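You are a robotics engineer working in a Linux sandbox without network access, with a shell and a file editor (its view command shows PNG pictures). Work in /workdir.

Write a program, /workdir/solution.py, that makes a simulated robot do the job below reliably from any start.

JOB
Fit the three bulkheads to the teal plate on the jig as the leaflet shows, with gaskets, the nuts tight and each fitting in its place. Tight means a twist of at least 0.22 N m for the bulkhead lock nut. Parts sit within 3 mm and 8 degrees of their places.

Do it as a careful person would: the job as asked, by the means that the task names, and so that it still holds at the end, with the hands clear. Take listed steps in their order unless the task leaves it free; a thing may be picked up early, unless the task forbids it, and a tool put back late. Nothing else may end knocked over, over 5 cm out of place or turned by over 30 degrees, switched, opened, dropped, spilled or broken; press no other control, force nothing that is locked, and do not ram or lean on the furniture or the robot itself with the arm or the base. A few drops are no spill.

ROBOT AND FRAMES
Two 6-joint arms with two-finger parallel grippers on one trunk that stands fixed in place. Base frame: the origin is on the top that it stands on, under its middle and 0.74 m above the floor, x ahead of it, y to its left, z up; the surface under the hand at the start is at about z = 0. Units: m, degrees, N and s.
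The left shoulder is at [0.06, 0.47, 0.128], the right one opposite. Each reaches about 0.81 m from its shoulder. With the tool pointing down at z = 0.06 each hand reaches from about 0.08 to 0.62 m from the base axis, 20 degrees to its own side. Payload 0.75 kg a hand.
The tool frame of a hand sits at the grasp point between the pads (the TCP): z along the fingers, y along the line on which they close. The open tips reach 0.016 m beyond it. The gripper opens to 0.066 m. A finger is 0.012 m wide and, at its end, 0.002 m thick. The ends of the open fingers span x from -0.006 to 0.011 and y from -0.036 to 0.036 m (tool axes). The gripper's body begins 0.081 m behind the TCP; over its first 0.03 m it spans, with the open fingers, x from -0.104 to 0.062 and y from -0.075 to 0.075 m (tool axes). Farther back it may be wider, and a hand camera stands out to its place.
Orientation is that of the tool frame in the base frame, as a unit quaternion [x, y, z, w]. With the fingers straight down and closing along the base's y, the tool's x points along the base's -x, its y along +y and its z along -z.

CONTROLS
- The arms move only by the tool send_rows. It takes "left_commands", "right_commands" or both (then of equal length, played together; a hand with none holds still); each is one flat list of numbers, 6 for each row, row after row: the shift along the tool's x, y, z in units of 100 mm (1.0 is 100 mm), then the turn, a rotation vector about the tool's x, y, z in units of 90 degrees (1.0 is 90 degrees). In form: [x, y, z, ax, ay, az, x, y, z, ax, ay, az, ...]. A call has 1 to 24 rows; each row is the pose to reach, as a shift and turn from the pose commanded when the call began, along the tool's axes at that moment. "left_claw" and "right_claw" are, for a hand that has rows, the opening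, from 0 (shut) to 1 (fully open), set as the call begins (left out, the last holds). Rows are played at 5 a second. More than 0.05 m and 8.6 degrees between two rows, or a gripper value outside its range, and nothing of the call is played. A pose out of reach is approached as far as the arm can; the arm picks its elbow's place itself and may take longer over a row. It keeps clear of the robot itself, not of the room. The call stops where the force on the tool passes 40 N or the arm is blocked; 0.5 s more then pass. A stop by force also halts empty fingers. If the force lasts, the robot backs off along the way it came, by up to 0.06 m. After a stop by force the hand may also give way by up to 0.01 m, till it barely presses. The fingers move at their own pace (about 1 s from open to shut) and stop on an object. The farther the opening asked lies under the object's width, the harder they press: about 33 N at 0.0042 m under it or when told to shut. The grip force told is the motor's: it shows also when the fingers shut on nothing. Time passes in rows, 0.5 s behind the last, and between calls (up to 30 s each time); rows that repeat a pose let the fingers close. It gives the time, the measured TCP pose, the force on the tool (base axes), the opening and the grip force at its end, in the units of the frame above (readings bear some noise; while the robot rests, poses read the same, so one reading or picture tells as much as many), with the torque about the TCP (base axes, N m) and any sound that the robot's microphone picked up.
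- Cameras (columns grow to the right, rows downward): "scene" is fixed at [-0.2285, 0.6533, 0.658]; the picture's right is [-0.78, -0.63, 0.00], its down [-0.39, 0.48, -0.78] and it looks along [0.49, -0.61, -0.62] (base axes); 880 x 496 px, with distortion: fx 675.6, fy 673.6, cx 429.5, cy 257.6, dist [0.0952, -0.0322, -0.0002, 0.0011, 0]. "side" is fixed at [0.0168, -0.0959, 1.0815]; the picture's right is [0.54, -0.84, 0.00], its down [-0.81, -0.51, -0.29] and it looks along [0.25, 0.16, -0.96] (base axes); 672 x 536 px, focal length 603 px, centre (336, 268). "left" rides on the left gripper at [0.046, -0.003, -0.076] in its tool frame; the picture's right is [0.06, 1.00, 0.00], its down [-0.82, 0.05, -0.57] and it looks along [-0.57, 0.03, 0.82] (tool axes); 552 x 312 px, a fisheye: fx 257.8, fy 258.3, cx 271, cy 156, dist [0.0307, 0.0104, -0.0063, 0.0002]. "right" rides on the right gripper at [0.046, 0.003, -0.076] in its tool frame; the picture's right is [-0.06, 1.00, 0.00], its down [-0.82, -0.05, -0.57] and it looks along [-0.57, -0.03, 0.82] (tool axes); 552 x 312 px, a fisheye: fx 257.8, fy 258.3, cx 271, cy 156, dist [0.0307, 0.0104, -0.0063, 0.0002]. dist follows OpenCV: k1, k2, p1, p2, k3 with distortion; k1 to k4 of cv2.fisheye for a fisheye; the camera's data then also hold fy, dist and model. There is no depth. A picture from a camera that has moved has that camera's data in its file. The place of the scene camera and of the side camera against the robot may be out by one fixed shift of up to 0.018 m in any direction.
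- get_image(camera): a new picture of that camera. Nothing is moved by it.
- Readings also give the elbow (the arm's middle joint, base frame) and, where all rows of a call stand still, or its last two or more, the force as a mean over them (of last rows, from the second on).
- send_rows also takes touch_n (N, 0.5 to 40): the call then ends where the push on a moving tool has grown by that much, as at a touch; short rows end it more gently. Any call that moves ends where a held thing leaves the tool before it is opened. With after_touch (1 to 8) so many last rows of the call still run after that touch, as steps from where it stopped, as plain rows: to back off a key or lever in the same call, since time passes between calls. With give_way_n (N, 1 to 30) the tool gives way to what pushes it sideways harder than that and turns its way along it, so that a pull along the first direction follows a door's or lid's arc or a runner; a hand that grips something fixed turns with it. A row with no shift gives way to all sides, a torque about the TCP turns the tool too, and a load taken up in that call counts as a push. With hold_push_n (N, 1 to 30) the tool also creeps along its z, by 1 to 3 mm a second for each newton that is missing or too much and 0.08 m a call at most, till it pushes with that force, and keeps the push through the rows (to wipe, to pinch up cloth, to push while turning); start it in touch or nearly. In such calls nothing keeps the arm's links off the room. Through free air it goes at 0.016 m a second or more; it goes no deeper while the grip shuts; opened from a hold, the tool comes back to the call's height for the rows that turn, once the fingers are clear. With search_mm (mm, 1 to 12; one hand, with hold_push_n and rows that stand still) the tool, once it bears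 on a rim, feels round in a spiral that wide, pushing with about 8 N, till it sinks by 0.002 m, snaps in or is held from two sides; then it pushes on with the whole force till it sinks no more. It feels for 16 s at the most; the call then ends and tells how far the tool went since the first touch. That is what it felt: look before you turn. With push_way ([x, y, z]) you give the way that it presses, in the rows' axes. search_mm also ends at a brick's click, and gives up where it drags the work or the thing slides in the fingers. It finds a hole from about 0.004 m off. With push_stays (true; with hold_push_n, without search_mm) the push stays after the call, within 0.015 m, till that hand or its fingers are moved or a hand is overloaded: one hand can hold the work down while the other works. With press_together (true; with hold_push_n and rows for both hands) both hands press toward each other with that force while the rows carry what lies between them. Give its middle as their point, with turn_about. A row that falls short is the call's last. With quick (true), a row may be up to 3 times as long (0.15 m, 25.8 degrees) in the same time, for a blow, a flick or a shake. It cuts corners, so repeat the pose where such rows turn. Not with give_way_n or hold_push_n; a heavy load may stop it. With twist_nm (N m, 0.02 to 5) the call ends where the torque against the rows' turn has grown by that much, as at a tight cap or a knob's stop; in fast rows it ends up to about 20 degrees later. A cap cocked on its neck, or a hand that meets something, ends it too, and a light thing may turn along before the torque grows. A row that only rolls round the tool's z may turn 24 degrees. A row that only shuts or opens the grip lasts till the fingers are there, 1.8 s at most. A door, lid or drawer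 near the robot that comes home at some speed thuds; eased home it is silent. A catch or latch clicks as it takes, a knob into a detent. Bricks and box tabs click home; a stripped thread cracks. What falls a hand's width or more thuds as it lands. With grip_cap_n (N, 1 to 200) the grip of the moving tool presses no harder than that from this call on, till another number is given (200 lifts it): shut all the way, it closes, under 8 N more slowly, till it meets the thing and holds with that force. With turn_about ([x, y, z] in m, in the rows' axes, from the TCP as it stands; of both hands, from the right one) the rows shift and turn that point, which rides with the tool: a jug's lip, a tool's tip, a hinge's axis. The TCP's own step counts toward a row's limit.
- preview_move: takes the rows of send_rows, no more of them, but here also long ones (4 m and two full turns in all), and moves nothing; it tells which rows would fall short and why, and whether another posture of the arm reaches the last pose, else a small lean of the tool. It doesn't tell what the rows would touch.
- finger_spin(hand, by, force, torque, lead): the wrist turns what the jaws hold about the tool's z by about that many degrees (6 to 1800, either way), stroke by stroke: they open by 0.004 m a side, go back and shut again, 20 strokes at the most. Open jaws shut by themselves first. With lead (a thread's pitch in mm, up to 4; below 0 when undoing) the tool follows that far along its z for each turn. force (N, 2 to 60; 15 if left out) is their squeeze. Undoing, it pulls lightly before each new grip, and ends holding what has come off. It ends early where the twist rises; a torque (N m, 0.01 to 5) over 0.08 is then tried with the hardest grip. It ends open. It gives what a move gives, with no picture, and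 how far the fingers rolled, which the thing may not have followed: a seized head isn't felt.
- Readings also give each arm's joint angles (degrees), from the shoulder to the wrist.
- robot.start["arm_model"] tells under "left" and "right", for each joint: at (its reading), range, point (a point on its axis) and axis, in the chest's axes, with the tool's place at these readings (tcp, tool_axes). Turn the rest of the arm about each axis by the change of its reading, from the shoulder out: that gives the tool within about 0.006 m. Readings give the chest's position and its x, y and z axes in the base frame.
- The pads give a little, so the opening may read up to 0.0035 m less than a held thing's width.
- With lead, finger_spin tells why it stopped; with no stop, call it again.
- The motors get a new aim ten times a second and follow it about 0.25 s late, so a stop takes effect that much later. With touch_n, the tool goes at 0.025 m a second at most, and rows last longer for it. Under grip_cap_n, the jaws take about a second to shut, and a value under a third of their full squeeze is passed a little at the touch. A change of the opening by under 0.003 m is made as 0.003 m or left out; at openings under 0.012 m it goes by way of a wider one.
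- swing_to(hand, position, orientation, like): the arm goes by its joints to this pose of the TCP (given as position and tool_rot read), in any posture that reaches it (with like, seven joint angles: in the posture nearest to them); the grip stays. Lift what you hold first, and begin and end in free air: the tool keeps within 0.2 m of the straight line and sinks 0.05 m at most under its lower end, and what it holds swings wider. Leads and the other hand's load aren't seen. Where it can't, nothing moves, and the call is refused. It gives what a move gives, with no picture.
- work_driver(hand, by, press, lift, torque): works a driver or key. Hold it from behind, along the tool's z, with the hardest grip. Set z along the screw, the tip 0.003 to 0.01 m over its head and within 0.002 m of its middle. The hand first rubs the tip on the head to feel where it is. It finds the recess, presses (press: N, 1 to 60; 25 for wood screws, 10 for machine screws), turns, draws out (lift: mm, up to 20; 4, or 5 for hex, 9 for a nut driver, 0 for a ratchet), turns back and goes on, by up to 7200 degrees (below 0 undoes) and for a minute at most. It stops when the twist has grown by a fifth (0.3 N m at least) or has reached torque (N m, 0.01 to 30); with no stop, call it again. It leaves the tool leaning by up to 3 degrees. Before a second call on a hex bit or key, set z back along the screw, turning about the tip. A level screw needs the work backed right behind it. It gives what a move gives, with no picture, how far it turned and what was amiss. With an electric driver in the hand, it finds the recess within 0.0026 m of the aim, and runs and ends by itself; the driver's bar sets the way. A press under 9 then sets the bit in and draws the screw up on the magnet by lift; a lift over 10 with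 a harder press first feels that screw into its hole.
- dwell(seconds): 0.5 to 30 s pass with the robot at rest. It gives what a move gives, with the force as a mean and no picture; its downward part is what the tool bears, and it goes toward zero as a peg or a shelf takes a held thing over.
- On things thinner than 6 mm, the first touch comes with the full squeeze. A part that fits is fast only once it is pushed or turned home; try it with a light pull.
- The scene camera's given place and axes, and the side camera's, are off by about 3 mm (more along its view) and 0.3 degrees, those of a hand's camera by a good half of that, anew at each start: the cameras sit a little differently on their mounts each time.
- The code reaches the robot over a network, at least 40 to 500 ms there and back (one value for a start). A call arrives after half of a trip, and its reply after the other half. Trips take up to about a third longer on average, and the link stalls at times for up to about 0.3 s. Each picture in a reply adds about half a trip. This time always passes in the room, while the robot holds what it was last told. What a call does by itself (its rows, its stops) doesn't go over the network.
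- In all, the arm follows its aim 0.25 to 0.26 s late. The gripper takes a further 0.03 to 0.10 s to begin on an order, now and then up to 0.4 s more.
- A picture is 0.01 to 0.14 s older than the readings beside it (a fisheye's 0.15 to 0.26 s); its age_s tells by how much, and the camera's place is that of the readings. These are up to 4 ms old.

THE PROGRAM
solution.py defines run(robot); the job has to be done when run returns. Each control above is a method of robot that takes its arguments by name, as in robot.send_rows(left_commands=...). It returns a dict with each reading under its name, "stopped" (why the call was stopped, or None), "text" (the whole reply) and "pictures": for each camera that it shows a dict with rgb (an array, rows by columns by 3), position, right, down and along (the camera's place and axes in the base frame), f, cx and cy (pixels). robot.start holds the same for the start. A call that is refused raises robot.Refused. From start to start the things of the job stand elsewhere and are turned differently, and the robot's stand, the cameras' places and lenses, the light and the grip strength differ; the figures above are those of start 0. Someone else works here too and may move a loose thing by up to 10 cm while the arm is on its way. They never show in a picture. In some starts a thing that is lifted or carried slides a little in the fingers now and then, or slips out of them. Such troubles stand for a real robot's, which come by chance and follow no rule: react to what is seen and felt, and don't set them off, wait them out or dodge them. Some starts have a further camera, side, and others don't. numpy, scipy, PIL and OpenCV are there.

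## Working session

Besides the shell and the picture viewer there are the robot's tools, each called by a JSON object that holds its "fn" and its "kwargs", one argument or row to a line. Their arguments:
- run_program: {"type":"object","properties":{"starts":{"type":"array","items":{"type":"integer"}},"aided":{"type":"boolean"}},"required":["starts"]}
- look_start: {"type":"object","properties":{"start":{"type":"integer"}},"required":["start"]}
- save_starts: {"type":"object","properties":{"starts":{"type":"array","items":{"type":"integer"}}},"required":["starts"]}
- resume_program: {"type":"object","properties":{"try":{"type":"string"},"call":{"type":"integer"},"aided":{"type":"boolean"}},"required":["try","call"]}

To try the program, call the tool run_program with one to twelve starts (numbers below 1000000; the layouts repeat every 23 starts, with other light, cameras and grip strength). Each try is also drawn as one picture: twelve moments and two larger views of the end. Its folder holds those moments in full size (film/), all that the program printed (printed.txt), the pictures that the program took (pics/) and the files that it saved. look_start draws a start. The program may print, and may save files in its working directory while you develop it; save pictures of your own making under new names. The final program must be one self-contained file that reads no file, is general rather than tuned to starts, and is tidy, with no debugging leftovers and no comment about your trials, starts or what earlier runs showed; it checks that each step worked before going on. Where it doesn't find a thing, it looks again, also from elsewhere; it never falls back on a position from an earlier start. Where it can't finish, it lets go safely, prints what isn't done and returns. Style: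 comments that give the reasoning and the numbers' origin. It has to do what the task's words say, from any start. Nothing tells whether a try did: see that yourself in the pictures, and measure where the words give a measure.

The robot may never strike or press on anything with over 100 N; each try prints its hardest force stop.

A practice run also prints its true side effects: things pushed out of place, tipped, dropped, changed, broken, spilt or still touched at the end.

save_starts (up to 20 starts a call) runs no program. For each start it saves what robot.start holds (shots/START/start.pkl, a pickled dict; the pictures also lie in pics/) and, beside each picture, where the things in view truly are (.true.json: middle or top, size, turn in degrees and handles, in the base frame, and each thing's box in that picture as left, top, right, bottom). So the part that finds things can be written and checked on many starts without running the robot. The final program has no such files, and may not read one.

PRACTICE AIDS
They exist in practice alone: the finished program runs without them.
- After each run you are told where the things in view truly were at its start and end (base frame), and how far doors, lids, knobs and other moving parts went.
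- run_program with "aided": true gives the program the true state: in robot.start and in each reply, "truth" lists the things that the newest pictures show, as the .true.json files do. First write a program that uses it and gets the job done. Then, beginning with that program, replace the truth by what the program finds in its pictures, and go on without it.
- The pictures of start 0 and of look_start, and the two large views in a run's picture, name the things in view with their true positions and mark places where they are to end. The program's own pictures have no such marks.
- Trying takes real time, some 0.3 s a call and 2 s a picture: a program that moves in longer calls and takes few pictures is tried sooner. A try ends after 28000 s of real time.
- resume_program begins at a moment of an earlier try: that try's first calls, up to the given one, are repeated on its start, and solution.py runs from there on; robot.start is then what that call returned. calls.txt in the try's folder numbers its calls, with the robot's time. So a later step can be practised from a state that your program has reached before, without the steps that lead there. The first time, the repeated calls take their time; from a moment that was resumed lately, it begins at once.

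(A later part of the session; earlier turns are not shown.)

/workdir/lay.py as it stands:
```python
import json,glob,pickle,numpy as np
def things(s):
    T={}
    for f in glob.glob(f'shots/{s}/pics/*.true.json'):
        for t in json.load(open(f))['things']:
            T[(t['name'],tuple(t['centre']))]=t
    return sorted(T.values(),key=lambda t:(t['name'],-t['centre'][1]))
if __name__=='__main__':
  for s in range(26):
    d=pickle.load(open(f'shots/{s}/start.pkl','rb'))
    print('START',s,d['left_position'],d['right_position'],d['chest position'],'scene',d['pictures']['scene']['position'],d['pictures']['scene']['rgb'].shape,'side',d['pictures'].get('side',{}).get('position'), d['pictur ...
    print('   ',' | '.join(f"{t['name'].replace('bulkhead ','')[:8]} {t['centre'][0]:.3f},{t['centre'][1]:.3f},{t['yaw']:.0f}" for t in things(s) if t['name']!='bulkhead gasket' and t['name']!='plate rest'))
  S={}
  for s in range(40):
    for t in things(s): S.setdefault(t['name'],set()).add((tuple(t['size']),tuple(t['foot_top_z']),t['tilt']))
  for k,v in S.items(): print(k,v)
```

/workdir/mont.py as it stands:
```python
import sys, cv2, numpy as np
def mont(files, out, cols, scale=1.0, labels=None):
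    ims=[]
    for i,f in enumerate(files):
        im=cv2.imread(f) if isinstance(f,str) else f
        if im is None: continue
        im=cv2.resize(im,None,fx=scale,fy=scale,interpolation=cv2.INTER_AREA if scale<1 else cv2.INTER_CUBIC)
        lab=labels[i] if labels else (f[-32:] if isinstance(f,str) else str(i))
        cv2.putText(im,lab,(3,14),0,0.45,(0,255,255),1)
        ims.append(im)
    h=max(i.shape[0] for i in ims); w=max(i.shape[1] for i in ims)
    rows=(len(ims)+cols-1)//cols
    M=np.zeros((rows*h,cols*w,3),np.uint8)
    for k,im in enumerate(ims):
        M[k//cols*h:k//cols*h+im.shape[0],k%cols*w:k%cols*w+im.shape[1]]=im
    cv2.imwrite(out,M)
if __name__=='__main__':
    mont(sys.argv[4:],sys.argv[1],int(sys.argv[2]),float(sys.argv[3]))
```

View /workdir/v/a.png

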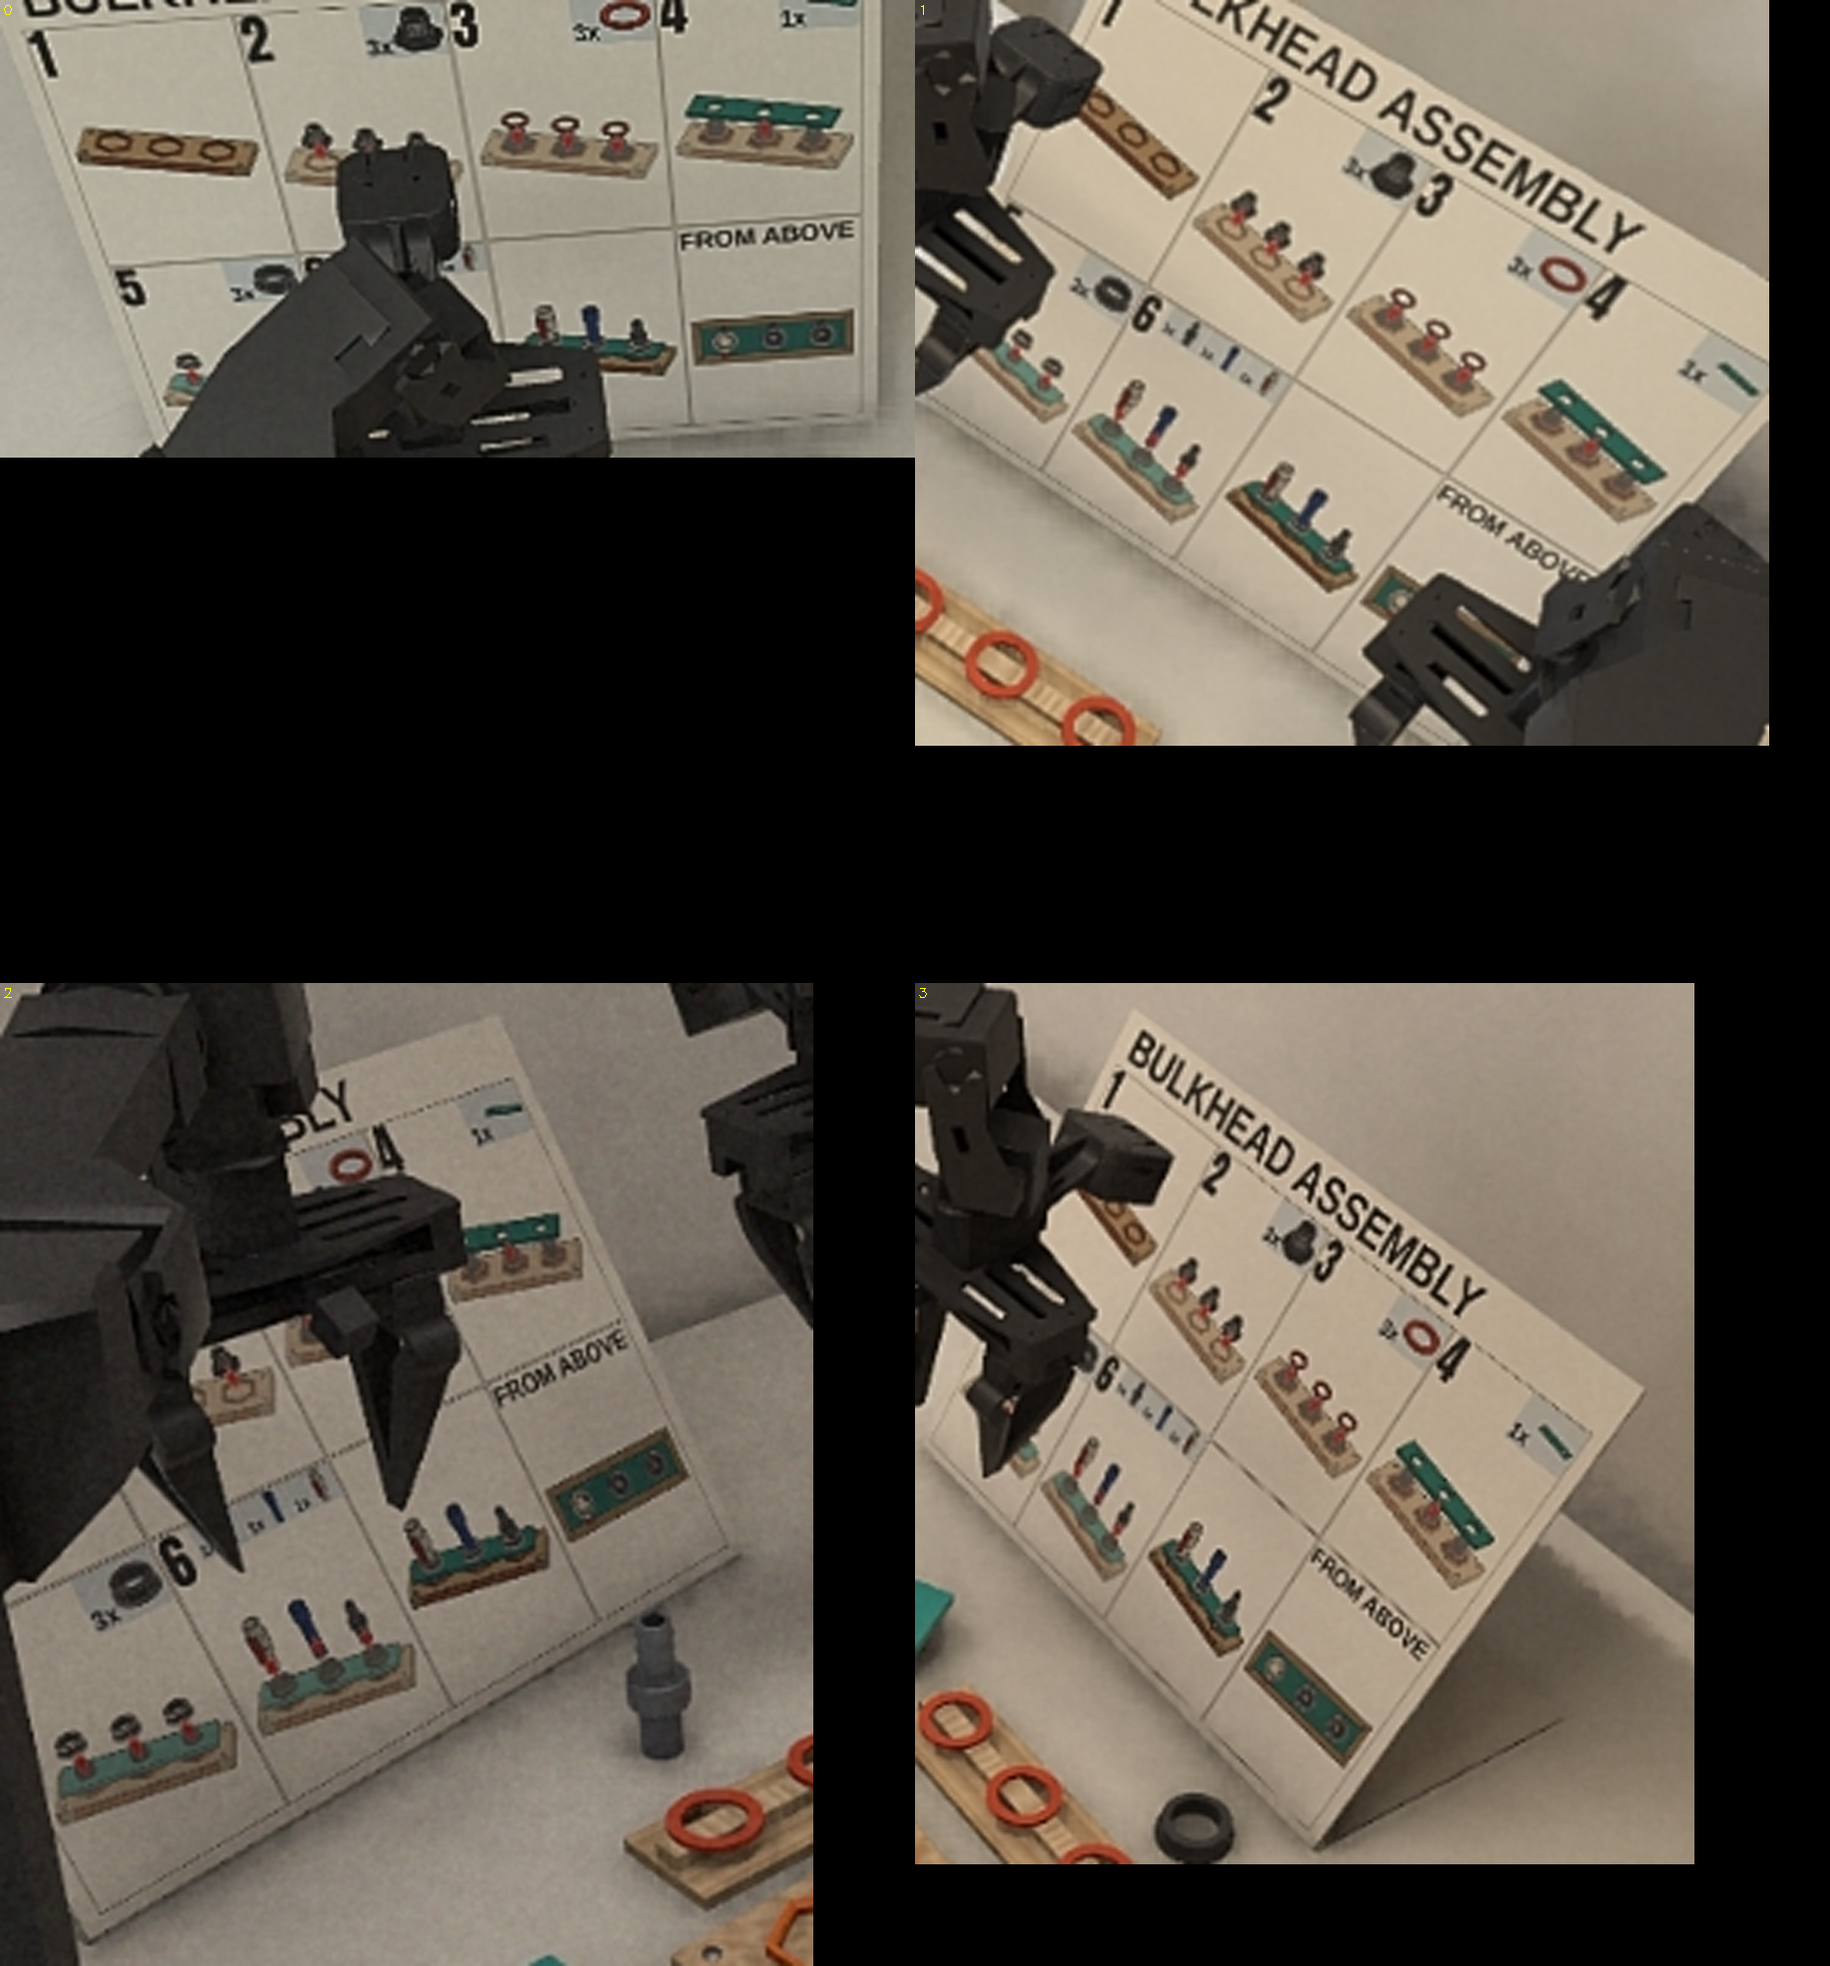

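View /workdir/runs/003_start3/pics/000_side.png

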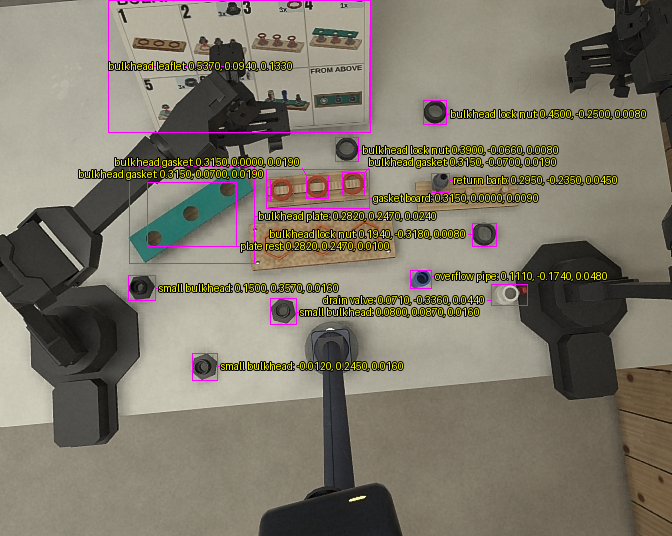

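```bash
cd /workdir; cat > cam.py <<'E'
import numpy as np, cv2
def project(p,P):
    P=np.atleast_2d(P)-p['position']
    x=P@p['right'];y=P@p['down'];z=P@p['along']
    f=p['f'];fy=p.get('fy',f);m=p.get('model')
    if m=='fisheye':
        r=np.hypot(x,y);th=np.arctan2(r,z);k=p['dist'];t2=th*th
        d=th*(1+t2*(k[0]+t2*(k[1]+t2*(k[2]+t2*k[3]))))/np.maximum(r,1e-9)
        return np.c_[f*x*d+p['cx'],fy*y*d+p['cy']]
    x=x/z;y=y/z
    if m=='radial':
        k1,k2,p1,p2,k3=p['dist'];r2=x*x+y*y;g=1+r2*(k1+r2*(k2+r2*k3))
        x,y=x*g+2*p1*x*y+p2*(r2+2*x*x),y*g+p1*(r2+2*y*y)+2*p2*x*y
    return np.c_[f*x+p['cx'],fy*y+p['cy']]
def ortho(p,z,x0,x1,y0,y1,res):
    xs=np.arange(x1,x0,-res);ys=np.arange(y1,y0,-res)
    X,Y=np.meshgrid(xs,ys,indexing='ij')
    uv=project(p,np.c_[X.ravel(),Y.ravel(),np.full(X.size,z)]).astype(np.float32)
    return cv2.remap(p['rgb'],uv[:,0].reshape(X.shape),uv[:,1].reshape(X.shape),cv2.INTER_CUBIC)
E
python3 - <<'E'
import pickle,cv2,numpy as np
from lay import things
from cam import *
from mont import mont
ims=[];lab=[]
L={}
for s in range(40):
    for t in things(s):
        if 'leaflet' in t['name']: L[s%23]=t
for k,t in sorted(L.items()):
  for s in (k,):
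    d=pickle.load(open(f'shots/{s}/start.pkl','rb'))
    a=np.radians(t['yaw']);ex=np.array([np.cos(a),np.sin(a),0]);ey=np.array([-np.sin(a),np.cos(a),0])
    c=np.array(t['centre']);c[2]=0
    U,V=np.meshgrid(np.linspace(-.11,.21,320),np.linspace(0.5,0.05,150))
    P=c+U.reshape(-1,1)*ex+(V.reshape(-1,1)*0.16-0.0965)*ey+V.reshape(-1,1)*np.array([0,0,.265])
    for cn in('scene','side'):
        p=d['pictures'][cn];uv=project(p,P).astype(np.float32)
        ims.append(cv2.remap(p['rgb'],uv[:,0].reshape(U.shape),uv[:,1].reshape(U.shape),cv2.INTER_CUBIC)[...,::-1].copy());lab.append(f'{s}')
mont(ims,'v/a.png',6,1,lab)
E
python3 mont.py v/b.png 2 1 shots/{9,15}/pics/000_scene.png shots/{32,38}/pics/000_scene.png
```

```text
(no output)
```

View /workdir/v/a.png

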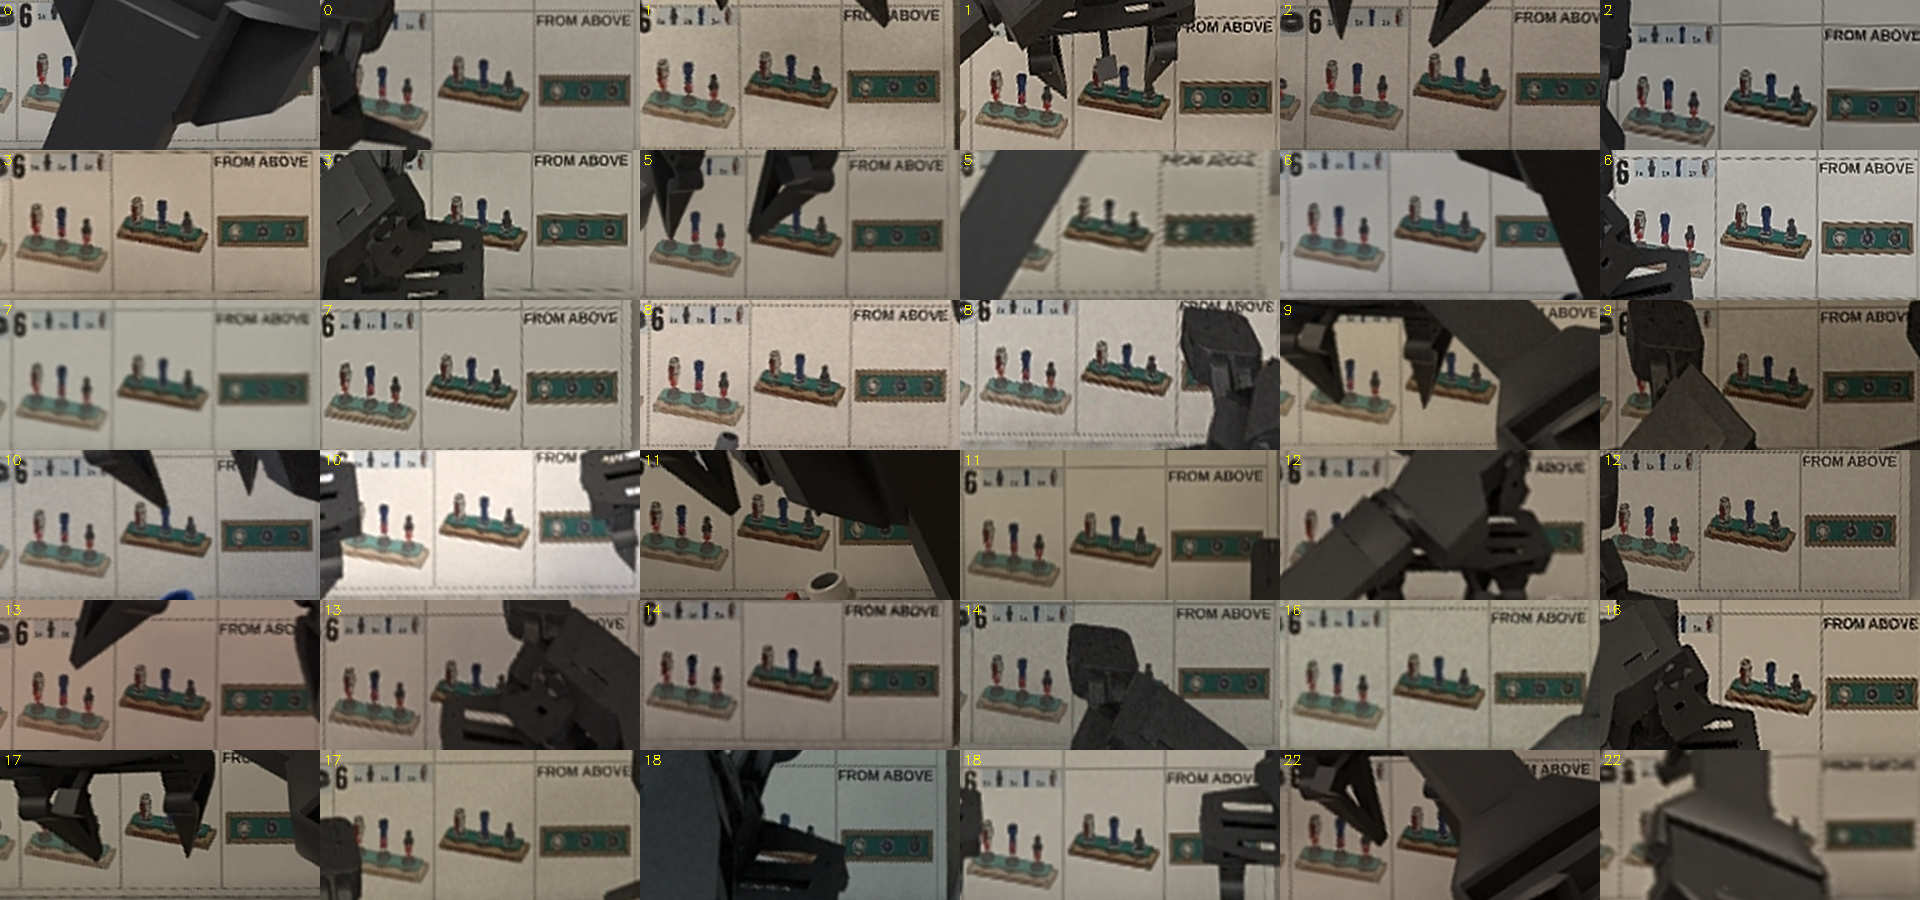

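View /workdir/v/b.png

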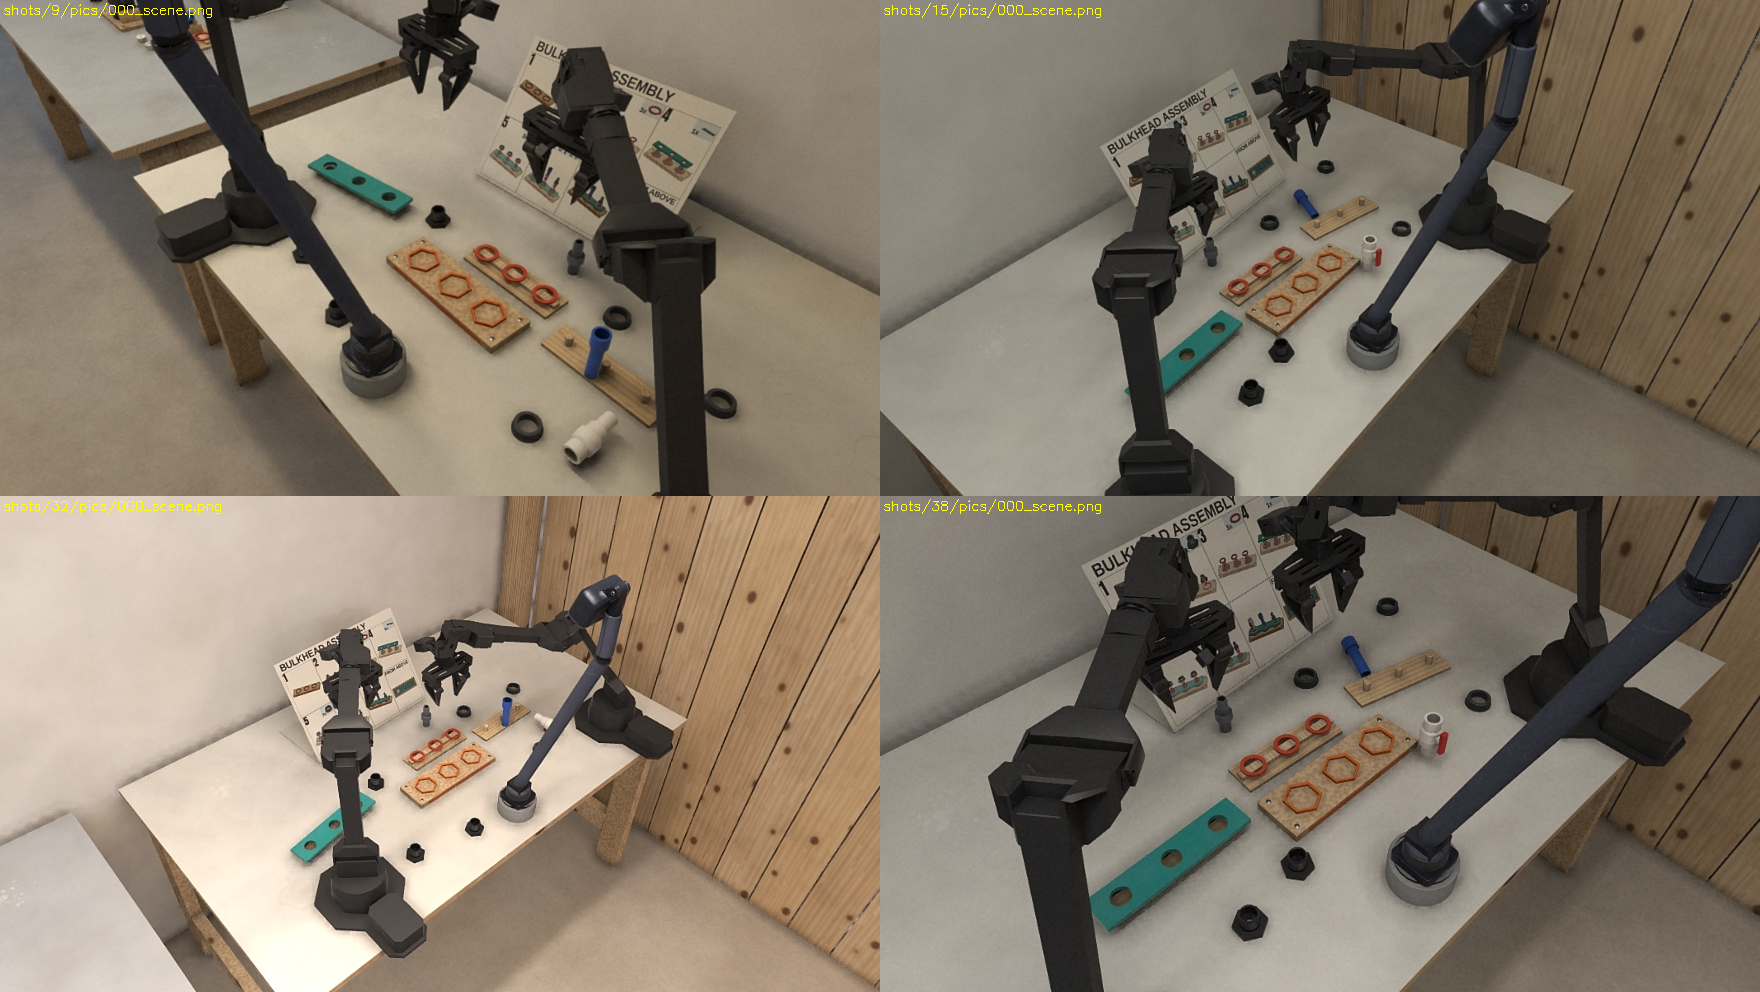

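```bash
cd /workdir; cat > solution.py <<'E'
import numpy as np, pickle
from scipy.spatial.transform import Rotation as Rot
def down(yaw, pitch=0):
    return (Rot.from_euler('z',yaw,degrees=True)*Rot.from_euler('y',180+pitch,degrees=True)).as_matrix()
LOG=[]
def run(robot):
    print([a for a in dir(robot) if not a.startswith('_')])
    print(robot.start.keys()); print(robot.start['truth'])
    st=robot.start
    cmd={h:[np.array(st[h+'_position']),Rot.from_quat(st[h+'_tool_rot']).as_matrix()] for h in('left','right')}
    def move(h,p,R,**kw):
        p0,R0=cmd[h]; d=R0.T@(np.array(p)-p0); rv=Rot.from_matrix(R0.T@R).as_rotvec(degrees=True)
        n=int(max(1,np.ceil(np.linalg.norm(d)/0.03),np.ceil(np.linalg.norm(rv)/8)))
        rows=[]
        for i in range(1,n+1): rows+=list(d*i/n*10)+list(rv*i/n/90)
        r=robot.send_rows(**{h+'_commands':[float(x) for x in rows]},**kw)
        cmd[h]=[np.array(p,float),R]
        print('CMD',h,p,'got',r[h+'_position'],np.round(Rot.from_matrix(R.T@Rot.from_quat(r[h+'_tool_rot']).as_matrix()).as_rotvec(degrees=True),2),r['stopped'],list(r.get('pictures',{})))
        return r
    def pic(c):
        r=robot.get_image(camera=c); LOG.append(r); return r
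    r=move('left',[0.3,0.3,0.25],down(0)); print(r['text']); print(r.keys())
    r=move('right',[0.3,-0.3,0.25],down(0))
    r=pic('left'); print(r['text']); print(r.keys())
    pic('side');pic('scene')
    for p,y in [([0.28,0.05,0.18],0),([0.24,0.05,0.10],0),([0.24,0.13,0.05],0),([0.364,0.123,0.05],0),([0.187,0.31,0.10],0),([0.187,0.31,0.055],0),([0.30,0.324,0.10],0)]:
        move('left',p,down(y)); pic('left')
    move('left',[0.3,0.3,0.25],down(0))
    for p,y in [([0.399,-0.355,0.2],0),([0.399,-0.355,0.12],0),([0.349,-0.161,0.15],0),([0.349,-0.161,0.10],0),([0.184,-0.183,0.2],0),([0.184,-0.183,0.125],0),([0.151,-0.275,0.2],0),([0.151,-0.275,0.1],0),([0.151,-0.275,0.04],0)]:
        move('right',p,down(y)); pic('right')
    r=robot.preview_move(right_commands=[0,0,-1.0,0,0,0]); print(r)
    pickle.dump(LOG,open('log.pkl','wb'))
E
```

```text
(no output)
```

{"fn": "run_program", "kwargs": {
  "starts": [0],
  "aided": true
}}

```text
start 0: the program ran to its end; ended at 45 s after 39 calls; force stops 0; side effects: none; picture: runs/004_start0/film.png
truly, at the start (base frame, m): bulkhead plate middle [0.364, 0.324, 0.024], turned -64.0 degrees; small bulkhead middle [0.01, 0.125, 0.016], turned -156.0 degrees; bulkhead gasket middle [0.362, 0.123, 0.019], turned -88.0 degrees; small bulkhead middle [0.187, 0.31, 0.016], turned -119.0 degrees; bulkhead gasket middle [0.364, 0.053, 0.019], turned -88.0 degrees; small bulkhead middle [0.098, 0.31, 0.016], turned -115.0 degrees; bulkhead gasket middle [0.367, -0.017, 0.019], turned -88.0 degrees; drain valve middle [0.399, -0.355, 0.044], turned 83.0 degrees; overflow pipe middle [0.184, -0.183, 0.048], turned 125.0 degrees; return barb middle [0.349, -0.161, 0.037], turned -87.0 degrees; bulkhead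 lock nut middle [0.151, -0.275, 0.008], turned 119.0 degrees; bulkhead lock nut middle [0.096, 0.011, 0.008], turned -59.0 degrees; bulkhead lock nut middle [0.259, -0.427, 0.008], turned 154.0 degrees; fitting board middle [0.275, -0.23, 0.014], turned -90.0 degrees; gasket board middle [0.364, 0.053, 0.009], turned -88.0 degrees; plate rest middle [0.364, 0.324, 0.01], turned -64.0 degrees
truly, at the end (base frame, m): bulkhead plate middle [0.364, 0.324, 0.024], turned -64.0 degrees; small bulkhead middle [0.01, 0.125, 0.016], turned -156.0 degrees; bulkhead gasket middle [0.362, 0.123, 0.019], turned -88.0 degrees; small bulkhead middle [0.187, 0.31, 0.016], turned -119.0 degrees; bulkhead gasket middle [0.364, 0.053, 0.019], turned -88.0 degrees; small bulkhead middle [0.098, 0.31, 0.016], turned -115.0 degrees; bulkhead gasket middle [0.367, -0.017, 0.019], turned -88.0 degrees; drain valve middle [0.399, -0.355, 0.044], turned 83.0 degrees; overflow pipe middle [0.184, -0.183, 0.048], turned 125.0 degrees; return barb middle [0.349, -0.161, 0.037], turned -87.0 degrees; bulkhead lock nut middle [0.151, -0.275, 0.008], turned 119.0 degrees; bulkhead lock nut middle [0.096, 0.011, 0.008], turned -59.0 degrees; bulkhead lock nut middle [0.259, -0.427, 0.008], turned 154.0 degrees; fitting board middle [0.275, -0.23, 0.014], turned -90.0 degrees; plate rest middle [0.364, 0.324, 0.01], turned -64.0 degrees; bulkhead leaflet middle [0.577, 0.162, 0.133], turned -86.0 degrees
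 -0.275, 0.04] got [0.152, -0.272, 0.0457] [-0.8  -0.57 -0.11] None []
{'stopped': None, 'text': 'every row is in reach', 'every row is in reach': '', 'truth': [{'name': 'bulkhead plate', 'centre': [0.364, 0.324, 0.024], 'size': [0.25, 0.058, 0.008], 'yaw': -64.0, 'tilt': 0, 'foot_top_z': [0.02, 0.028]}, {'name': 'small bulkhead', 'centre': [0.01, 0.125, 0.016], 'size': [0.044, 0.051, 0.032], 'yaw': -156.0, 'tilt': 0, 'foot_top_z': [0.0, 0.032]}, {'name': 'bulkhead gasket', 'centre': [0.362, 0.123, 0.019], 'size': [0.044, 0.044, 0.004], 'yaw': -88.0, 'tilt': 0, 'foot_top_z': [0.017, 0.021]}, {'name': 'small bulkhead', 'centre': [0.187, 0.31, 0.016], 'size': [0.044, 0.051, 0.032], 'yaw': -119.0, 'tilt': 0, 'foot_top_z': [0.0, 0.032]}, {'name': 'bulkhead gasket', 'centre': [0.364, 0.053, 0.019], 'size': [0.044, 0.044, 0.004], 'yaw': -88.0, 'tilt': 0, 'foot_top_z': [0.017, 0.021]}, {'name': 'small bulkhead', 'centre': [0.098, 0.31, 0.016], 'size': [0.044, 0.051, 0.032], 'yaw': -115.0, 'tilt': 0, 'foot_top_z': [0.0, 0.032]}, {'name': 'bulkhead gasket', 'centre': [0.367, -0.017, 0.019], 'size': [0.044, 0.044, 0.004], 'yaw': -88.0, 'tilt': 0, 'foot_top_z': [0.017, 0.021]}, {'name': 'drain valve', 'centre': [0.399, -0.355, 0.044], 'size': [0.036, 0.052, 0.088], 'yaw': 83.0, 'tilt': 0, 'foot_top_z': [0.0, 0.088]}, {'name': 'overflow pipe', 'centre': [0.184, -0.183, 0.048], 'size': [0.029, 0.029, 0.095], 'yaw': 125.0, 'tilt': 0, 'foot_top_z': [0.0, 0.095]}, {'name': 'return barb', 'centre': [0.349, -0.161, 0.037], 'size': [0.03, 0.03, 0.073], 'yaw': -87.0, 'tilt': 0, 'foot_top_z': [0.0, 0.073]}, {'name': 'bulkhead lock nut', 'centre': [0.151, -0.275, 0.008], 'size': [0.046, 0.046, 0.015], 'yaw': 119.0, 'tilt': 0, 'foot_top_z': [0.0, 0.015]}, {'name': 'bulkhead lock nut', 'centre':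 [0.096, 0.011, 0.008], 'size': [0.046, 0.046, 0.015], 'yaw': -59.0, 'tilt': 0, 'foot_top_z': [0.0, 0.015]}, {'name': 'bulkhead lock nut', 'centre': [0.259, -0.427, 0.008], 'size': [0.046, 0.046, 0.015], 'yaw': 154.0, 'tilt': 0, 'foot_top_z': [0.0, 0.015]}, {'name': 'fitting board', 'centre': [0.275, -0.23, 0.014], 'size': [0.2, 0.06, 0.028], 'yaw': -90.0, 'tilt': 0, 'foot_top_z': [0.0, 0.028]}, {'name': 'plate rest', 'centre': [0.364, 0.324, 0.01], 'size': [0.22, 0.04, 0.02], 'yaw': -64.0, 'tilt': 0, 'foot_top_z': [0.0, 0.02]}, {'name': 'bulkhead leaflet', 'centre': [0.577, 0.162, 0.133], 'size': [0.42, 0.193, 0.265], 'yaw': -86.0, 'tilt': 0, 'foot_top_z': [0.0, 0.265]}], 'pictures': {}}
```

```bash
cd /workdir; ls runs/004_start0 runs/004_start0/pics | head -70; cut -c1-420 runs/004_start0/printed.txt; head -5 runs/004_start0/calls.txt | cut -c1-300
```

```text
runs/004_start0:
calls.txt
film
film.png
log.pkl
pics
printed.txt
solution.py

runs/004_start0/pics:
000_left.json
000_left.png
000_right.json
000_right.png
000_scene.json
000_scene.png
000_side.json
000_side.png
003_left.json
003_left.png
004_side.json
004_side.png
005_scene.json
005_scene.png
007_left.json
007_left.png
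009_left.json
009_left.png
012_left.json
012_left.png
014_left.json
014_left.png
017_left.json
017_left.png
019_left.json
019_left.png
021_left.json
021_left.png
025_right.json
025_right.png
027_right.json
027_right.png
030_right.json
030_right.png
032_right.json
032_right.png
034_right.json
034_right.png
037_right.json
037_right.png
039_right.json
039_right.png
041_right.json
041_right.png
044_right.json
044_right.png
['Refused', 'start']
dict_keys(['stopped', 'text', 't', 'left_position', 'left_tool_rot', 'left_contact_force', 'left_torque', 'left_finger_gap', 'left_finger_force', 'left_joint angles', 'left_elbow', 'right_position', 'right_tool_rot', 'right_contact_force', 'right_torque', 'right_finger_gap', 'right_finger_force', 'right_joint angles', 'right_elbow', 'chest position', 'chest axes', 'truth', 'pictures', 'arm_model'])
[{'name': 'bulkhead plate', 'centre': [0.364, 0.324, 0.024], 'size': [0.25, 0.058, 0.008], 'yaw': -64.0, 'tilt': 0, 'foot_top_z': [0.02, 0.028]}, {'name': 'small bulkhead', 'centre': [0.01, 0.125, 0.016], 'size': [0.044, 0.051, 0.032], 'yaw': -156.0, 'tilt': 0, 'foot_top_z': [0.0, 0.032]}, {'name': 'bulkhead gasket', 'centre': [0.362, 0.123, 0.019], 'size': [0.044, 0.044, 0.004], 'yaw': -88.0, 'tilt': 0, 'foot_top_z'
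CMD left [0.3, 0.3, 0.25] got [0.3015, 0.2995, 0.2477] [ 0.11  0.46 -0.11] None []
t: 1.8
left_position: [0.3015, 0.2995, 0.2477]
left_tool_rot: [-0.001, 1.0, -0.001, -0.004]
left_contact_force: [8.1, -6.1, 5.8]
left_torque: [0.29, 0.21, 0.03]
left_finger_gap: 0.066
left_finger_force: 0.1
left_joint angles: [35.0, -11.7, 0.0, 99.2, 0.4, 92.9, 35.1]
left_elbow: [0.0581, 0.4718, 0.434]
right_position: [0.3216, -0.1494, 0.2173]
right_tool_rot: [0.0, 1.0, -0.005, -0.003]
right_contact_force: [-2.3, -3.3, -3.7]
right_torque: [0.3, -0.14, 0.05]
right_finger_gap: 0.066
right_finger_force: 0.0
right_joint angles: [50.8, 11.1, 0.0, 77.7, -0.1, 91.8, 50.8]
right_elbow: [0.133, -0.3801, 0.4109]
left joints allow a turn about the tool's z of: [210.0, -140.0]
chest position: [0.0001, -0.0001, 0.128]
chest axes: [[1.0, 0.0, 0.0], [0.0, 1.0, 0.0], [0.0, 0.0, 1.0]]
dict_keys(['stopped', 'text', 't', 'left_position', 'left_tool_rot', 'left_contact_force', 'left_torque', 'left_finger_gap', 'left_finger_force', 'left_joint angles', 'left_elbow', 'right_position', 'right_tool_rot', 'right_contact_force', 'right_torque', 'right_finger_gap', 'right_finger_force', 'right_joint angles', 'right_elbow', "left joints allow a turn about the tool's z of", 'chest position', 'chest axes', 'tr
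CMD right [0.3, -0.3, 0.25] got [0.3026, -0.2963, 0.2473] [0.23 0.46 0.11] None []
taken
dict_keys(['stopped', 'text', 'taken', 'truth', 'pictures'])
CMD left [0.28, 0.05, 0.18] got [0.2794, 0.0527, 0.1823] [ 0.23 -0.23 -0.  ] None []
CMD left [0.24, 0.05, 0.1] got [0.2425, 0.0495, 0.0966] [-0.57 -0.11 -0.11] None []
CMD left [0.24, 0.13, 0.05] got [0.2393, 0.1287, 0.0441] [-1.03  0.23 -0.11] None []
CMD left [0.364, 0.123, 0.05] got [0.3616, 0.1241, 0.0536] [ 0.23 -0.34 -0.  ] None []
CMD left [0.187, 0.31, 0.1] got [0.1906, 0.3073, 0.0997] [ 0.34 -0.46 -0.11] None []
CMD left [0.187, 0.31, 0.055] got [0.1892, 0.3083, 0.0602] [ 0.92 -0.92 -0.  ] None []
CMD left [0.3, 0.324, 0.1] got [0.2973, 0.3244, 0.1006] [ 0.57 -0.57 -0.  ] None []
CMD left [0.3, 0.3, 0.25] got [0.2992, 0.3016, 0.2444] [-0.    0.46 -0.11] None []
CMD right [0.399, -0.355, 0.2] got [0.3941, -0.3551, 0.2012] [-0.23  0.34 -0.23] None []
CMD right [0.399, -0.355, 0.12] got [0.3989, -0.3547, 0.1259] [-0.46 -0.46 -0.11] None []
CMD right [0.349, -0.161, 0.15] got [0.3479, -0.1628, 0.1515] [-0.34 -0.11  0.  ] None []
CMD right [0.349, -0.161, 0.1] got [0.35, -0.1595, 0.1078] [-0.46 -0.34 -0.11] None []
CMD right [0.184, -0.183, 0.2] got [0.1872, -0.1801, 0.1957] [ 0.34  0.   -0.  ] None []
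CMD right [0.184, -0.183, 0.125] got [0.1847, -0.1823, 0.1322] [-0.57 -0.46 -0.11] None []
CMD right [0.151, -0.275, 0.2] got [0.1509, -0.2711, 0.199] [-0.   -0.23 -0.11] None []
CMD right [0.151, -0.275, 0.1] got [0.1507, -0.2742, 0.1056] [-0.69 -0.46 -0.11] None []
CMD right [0.151, -0.275, 0.04] got [0.152, -0.272, 0.0457] [-0.8  -0.57 -0.11] None []
{'stopped': None, 'text': 'every row is in reach', 'every row is in reach': '', 'truth': [{'name': 'bulkhead plate', 'centre': [0.364, 0.324, 0.024], 'size': [0.25, 0.058, 0.008], 'yaw': -64.0, 'tilt': 0, 'foot_top_z': [0.02, 0.028]}, {'name': 'small bulkhead', 'centre': [0.01, 0.125, 0.016], 'size': [0.044, 0.051, 0.032], 'yaw': -156.0, 'tilt': 0, 'foot_top_z': [0.0, 0.032]}, {'name': 'bulkhead gasket', 'centre': [0
1 1.8 s send_rows
2 3.9 s send_rows
3 4.2 s get_image
4 4.7 s get_image
5 5.3 s get_image
```

```bash
cd /workdir; P=runs/004_start0/pics; python3 mont.py v/a.png 2 1.7 $P/{003,007,009,012,014,017,019,021}_left.png;  python3 mont.py v/b.png 2 1.7 $P/{025,027,030,032,034,037,041,044}_right.png
```

```text
(no output)
```

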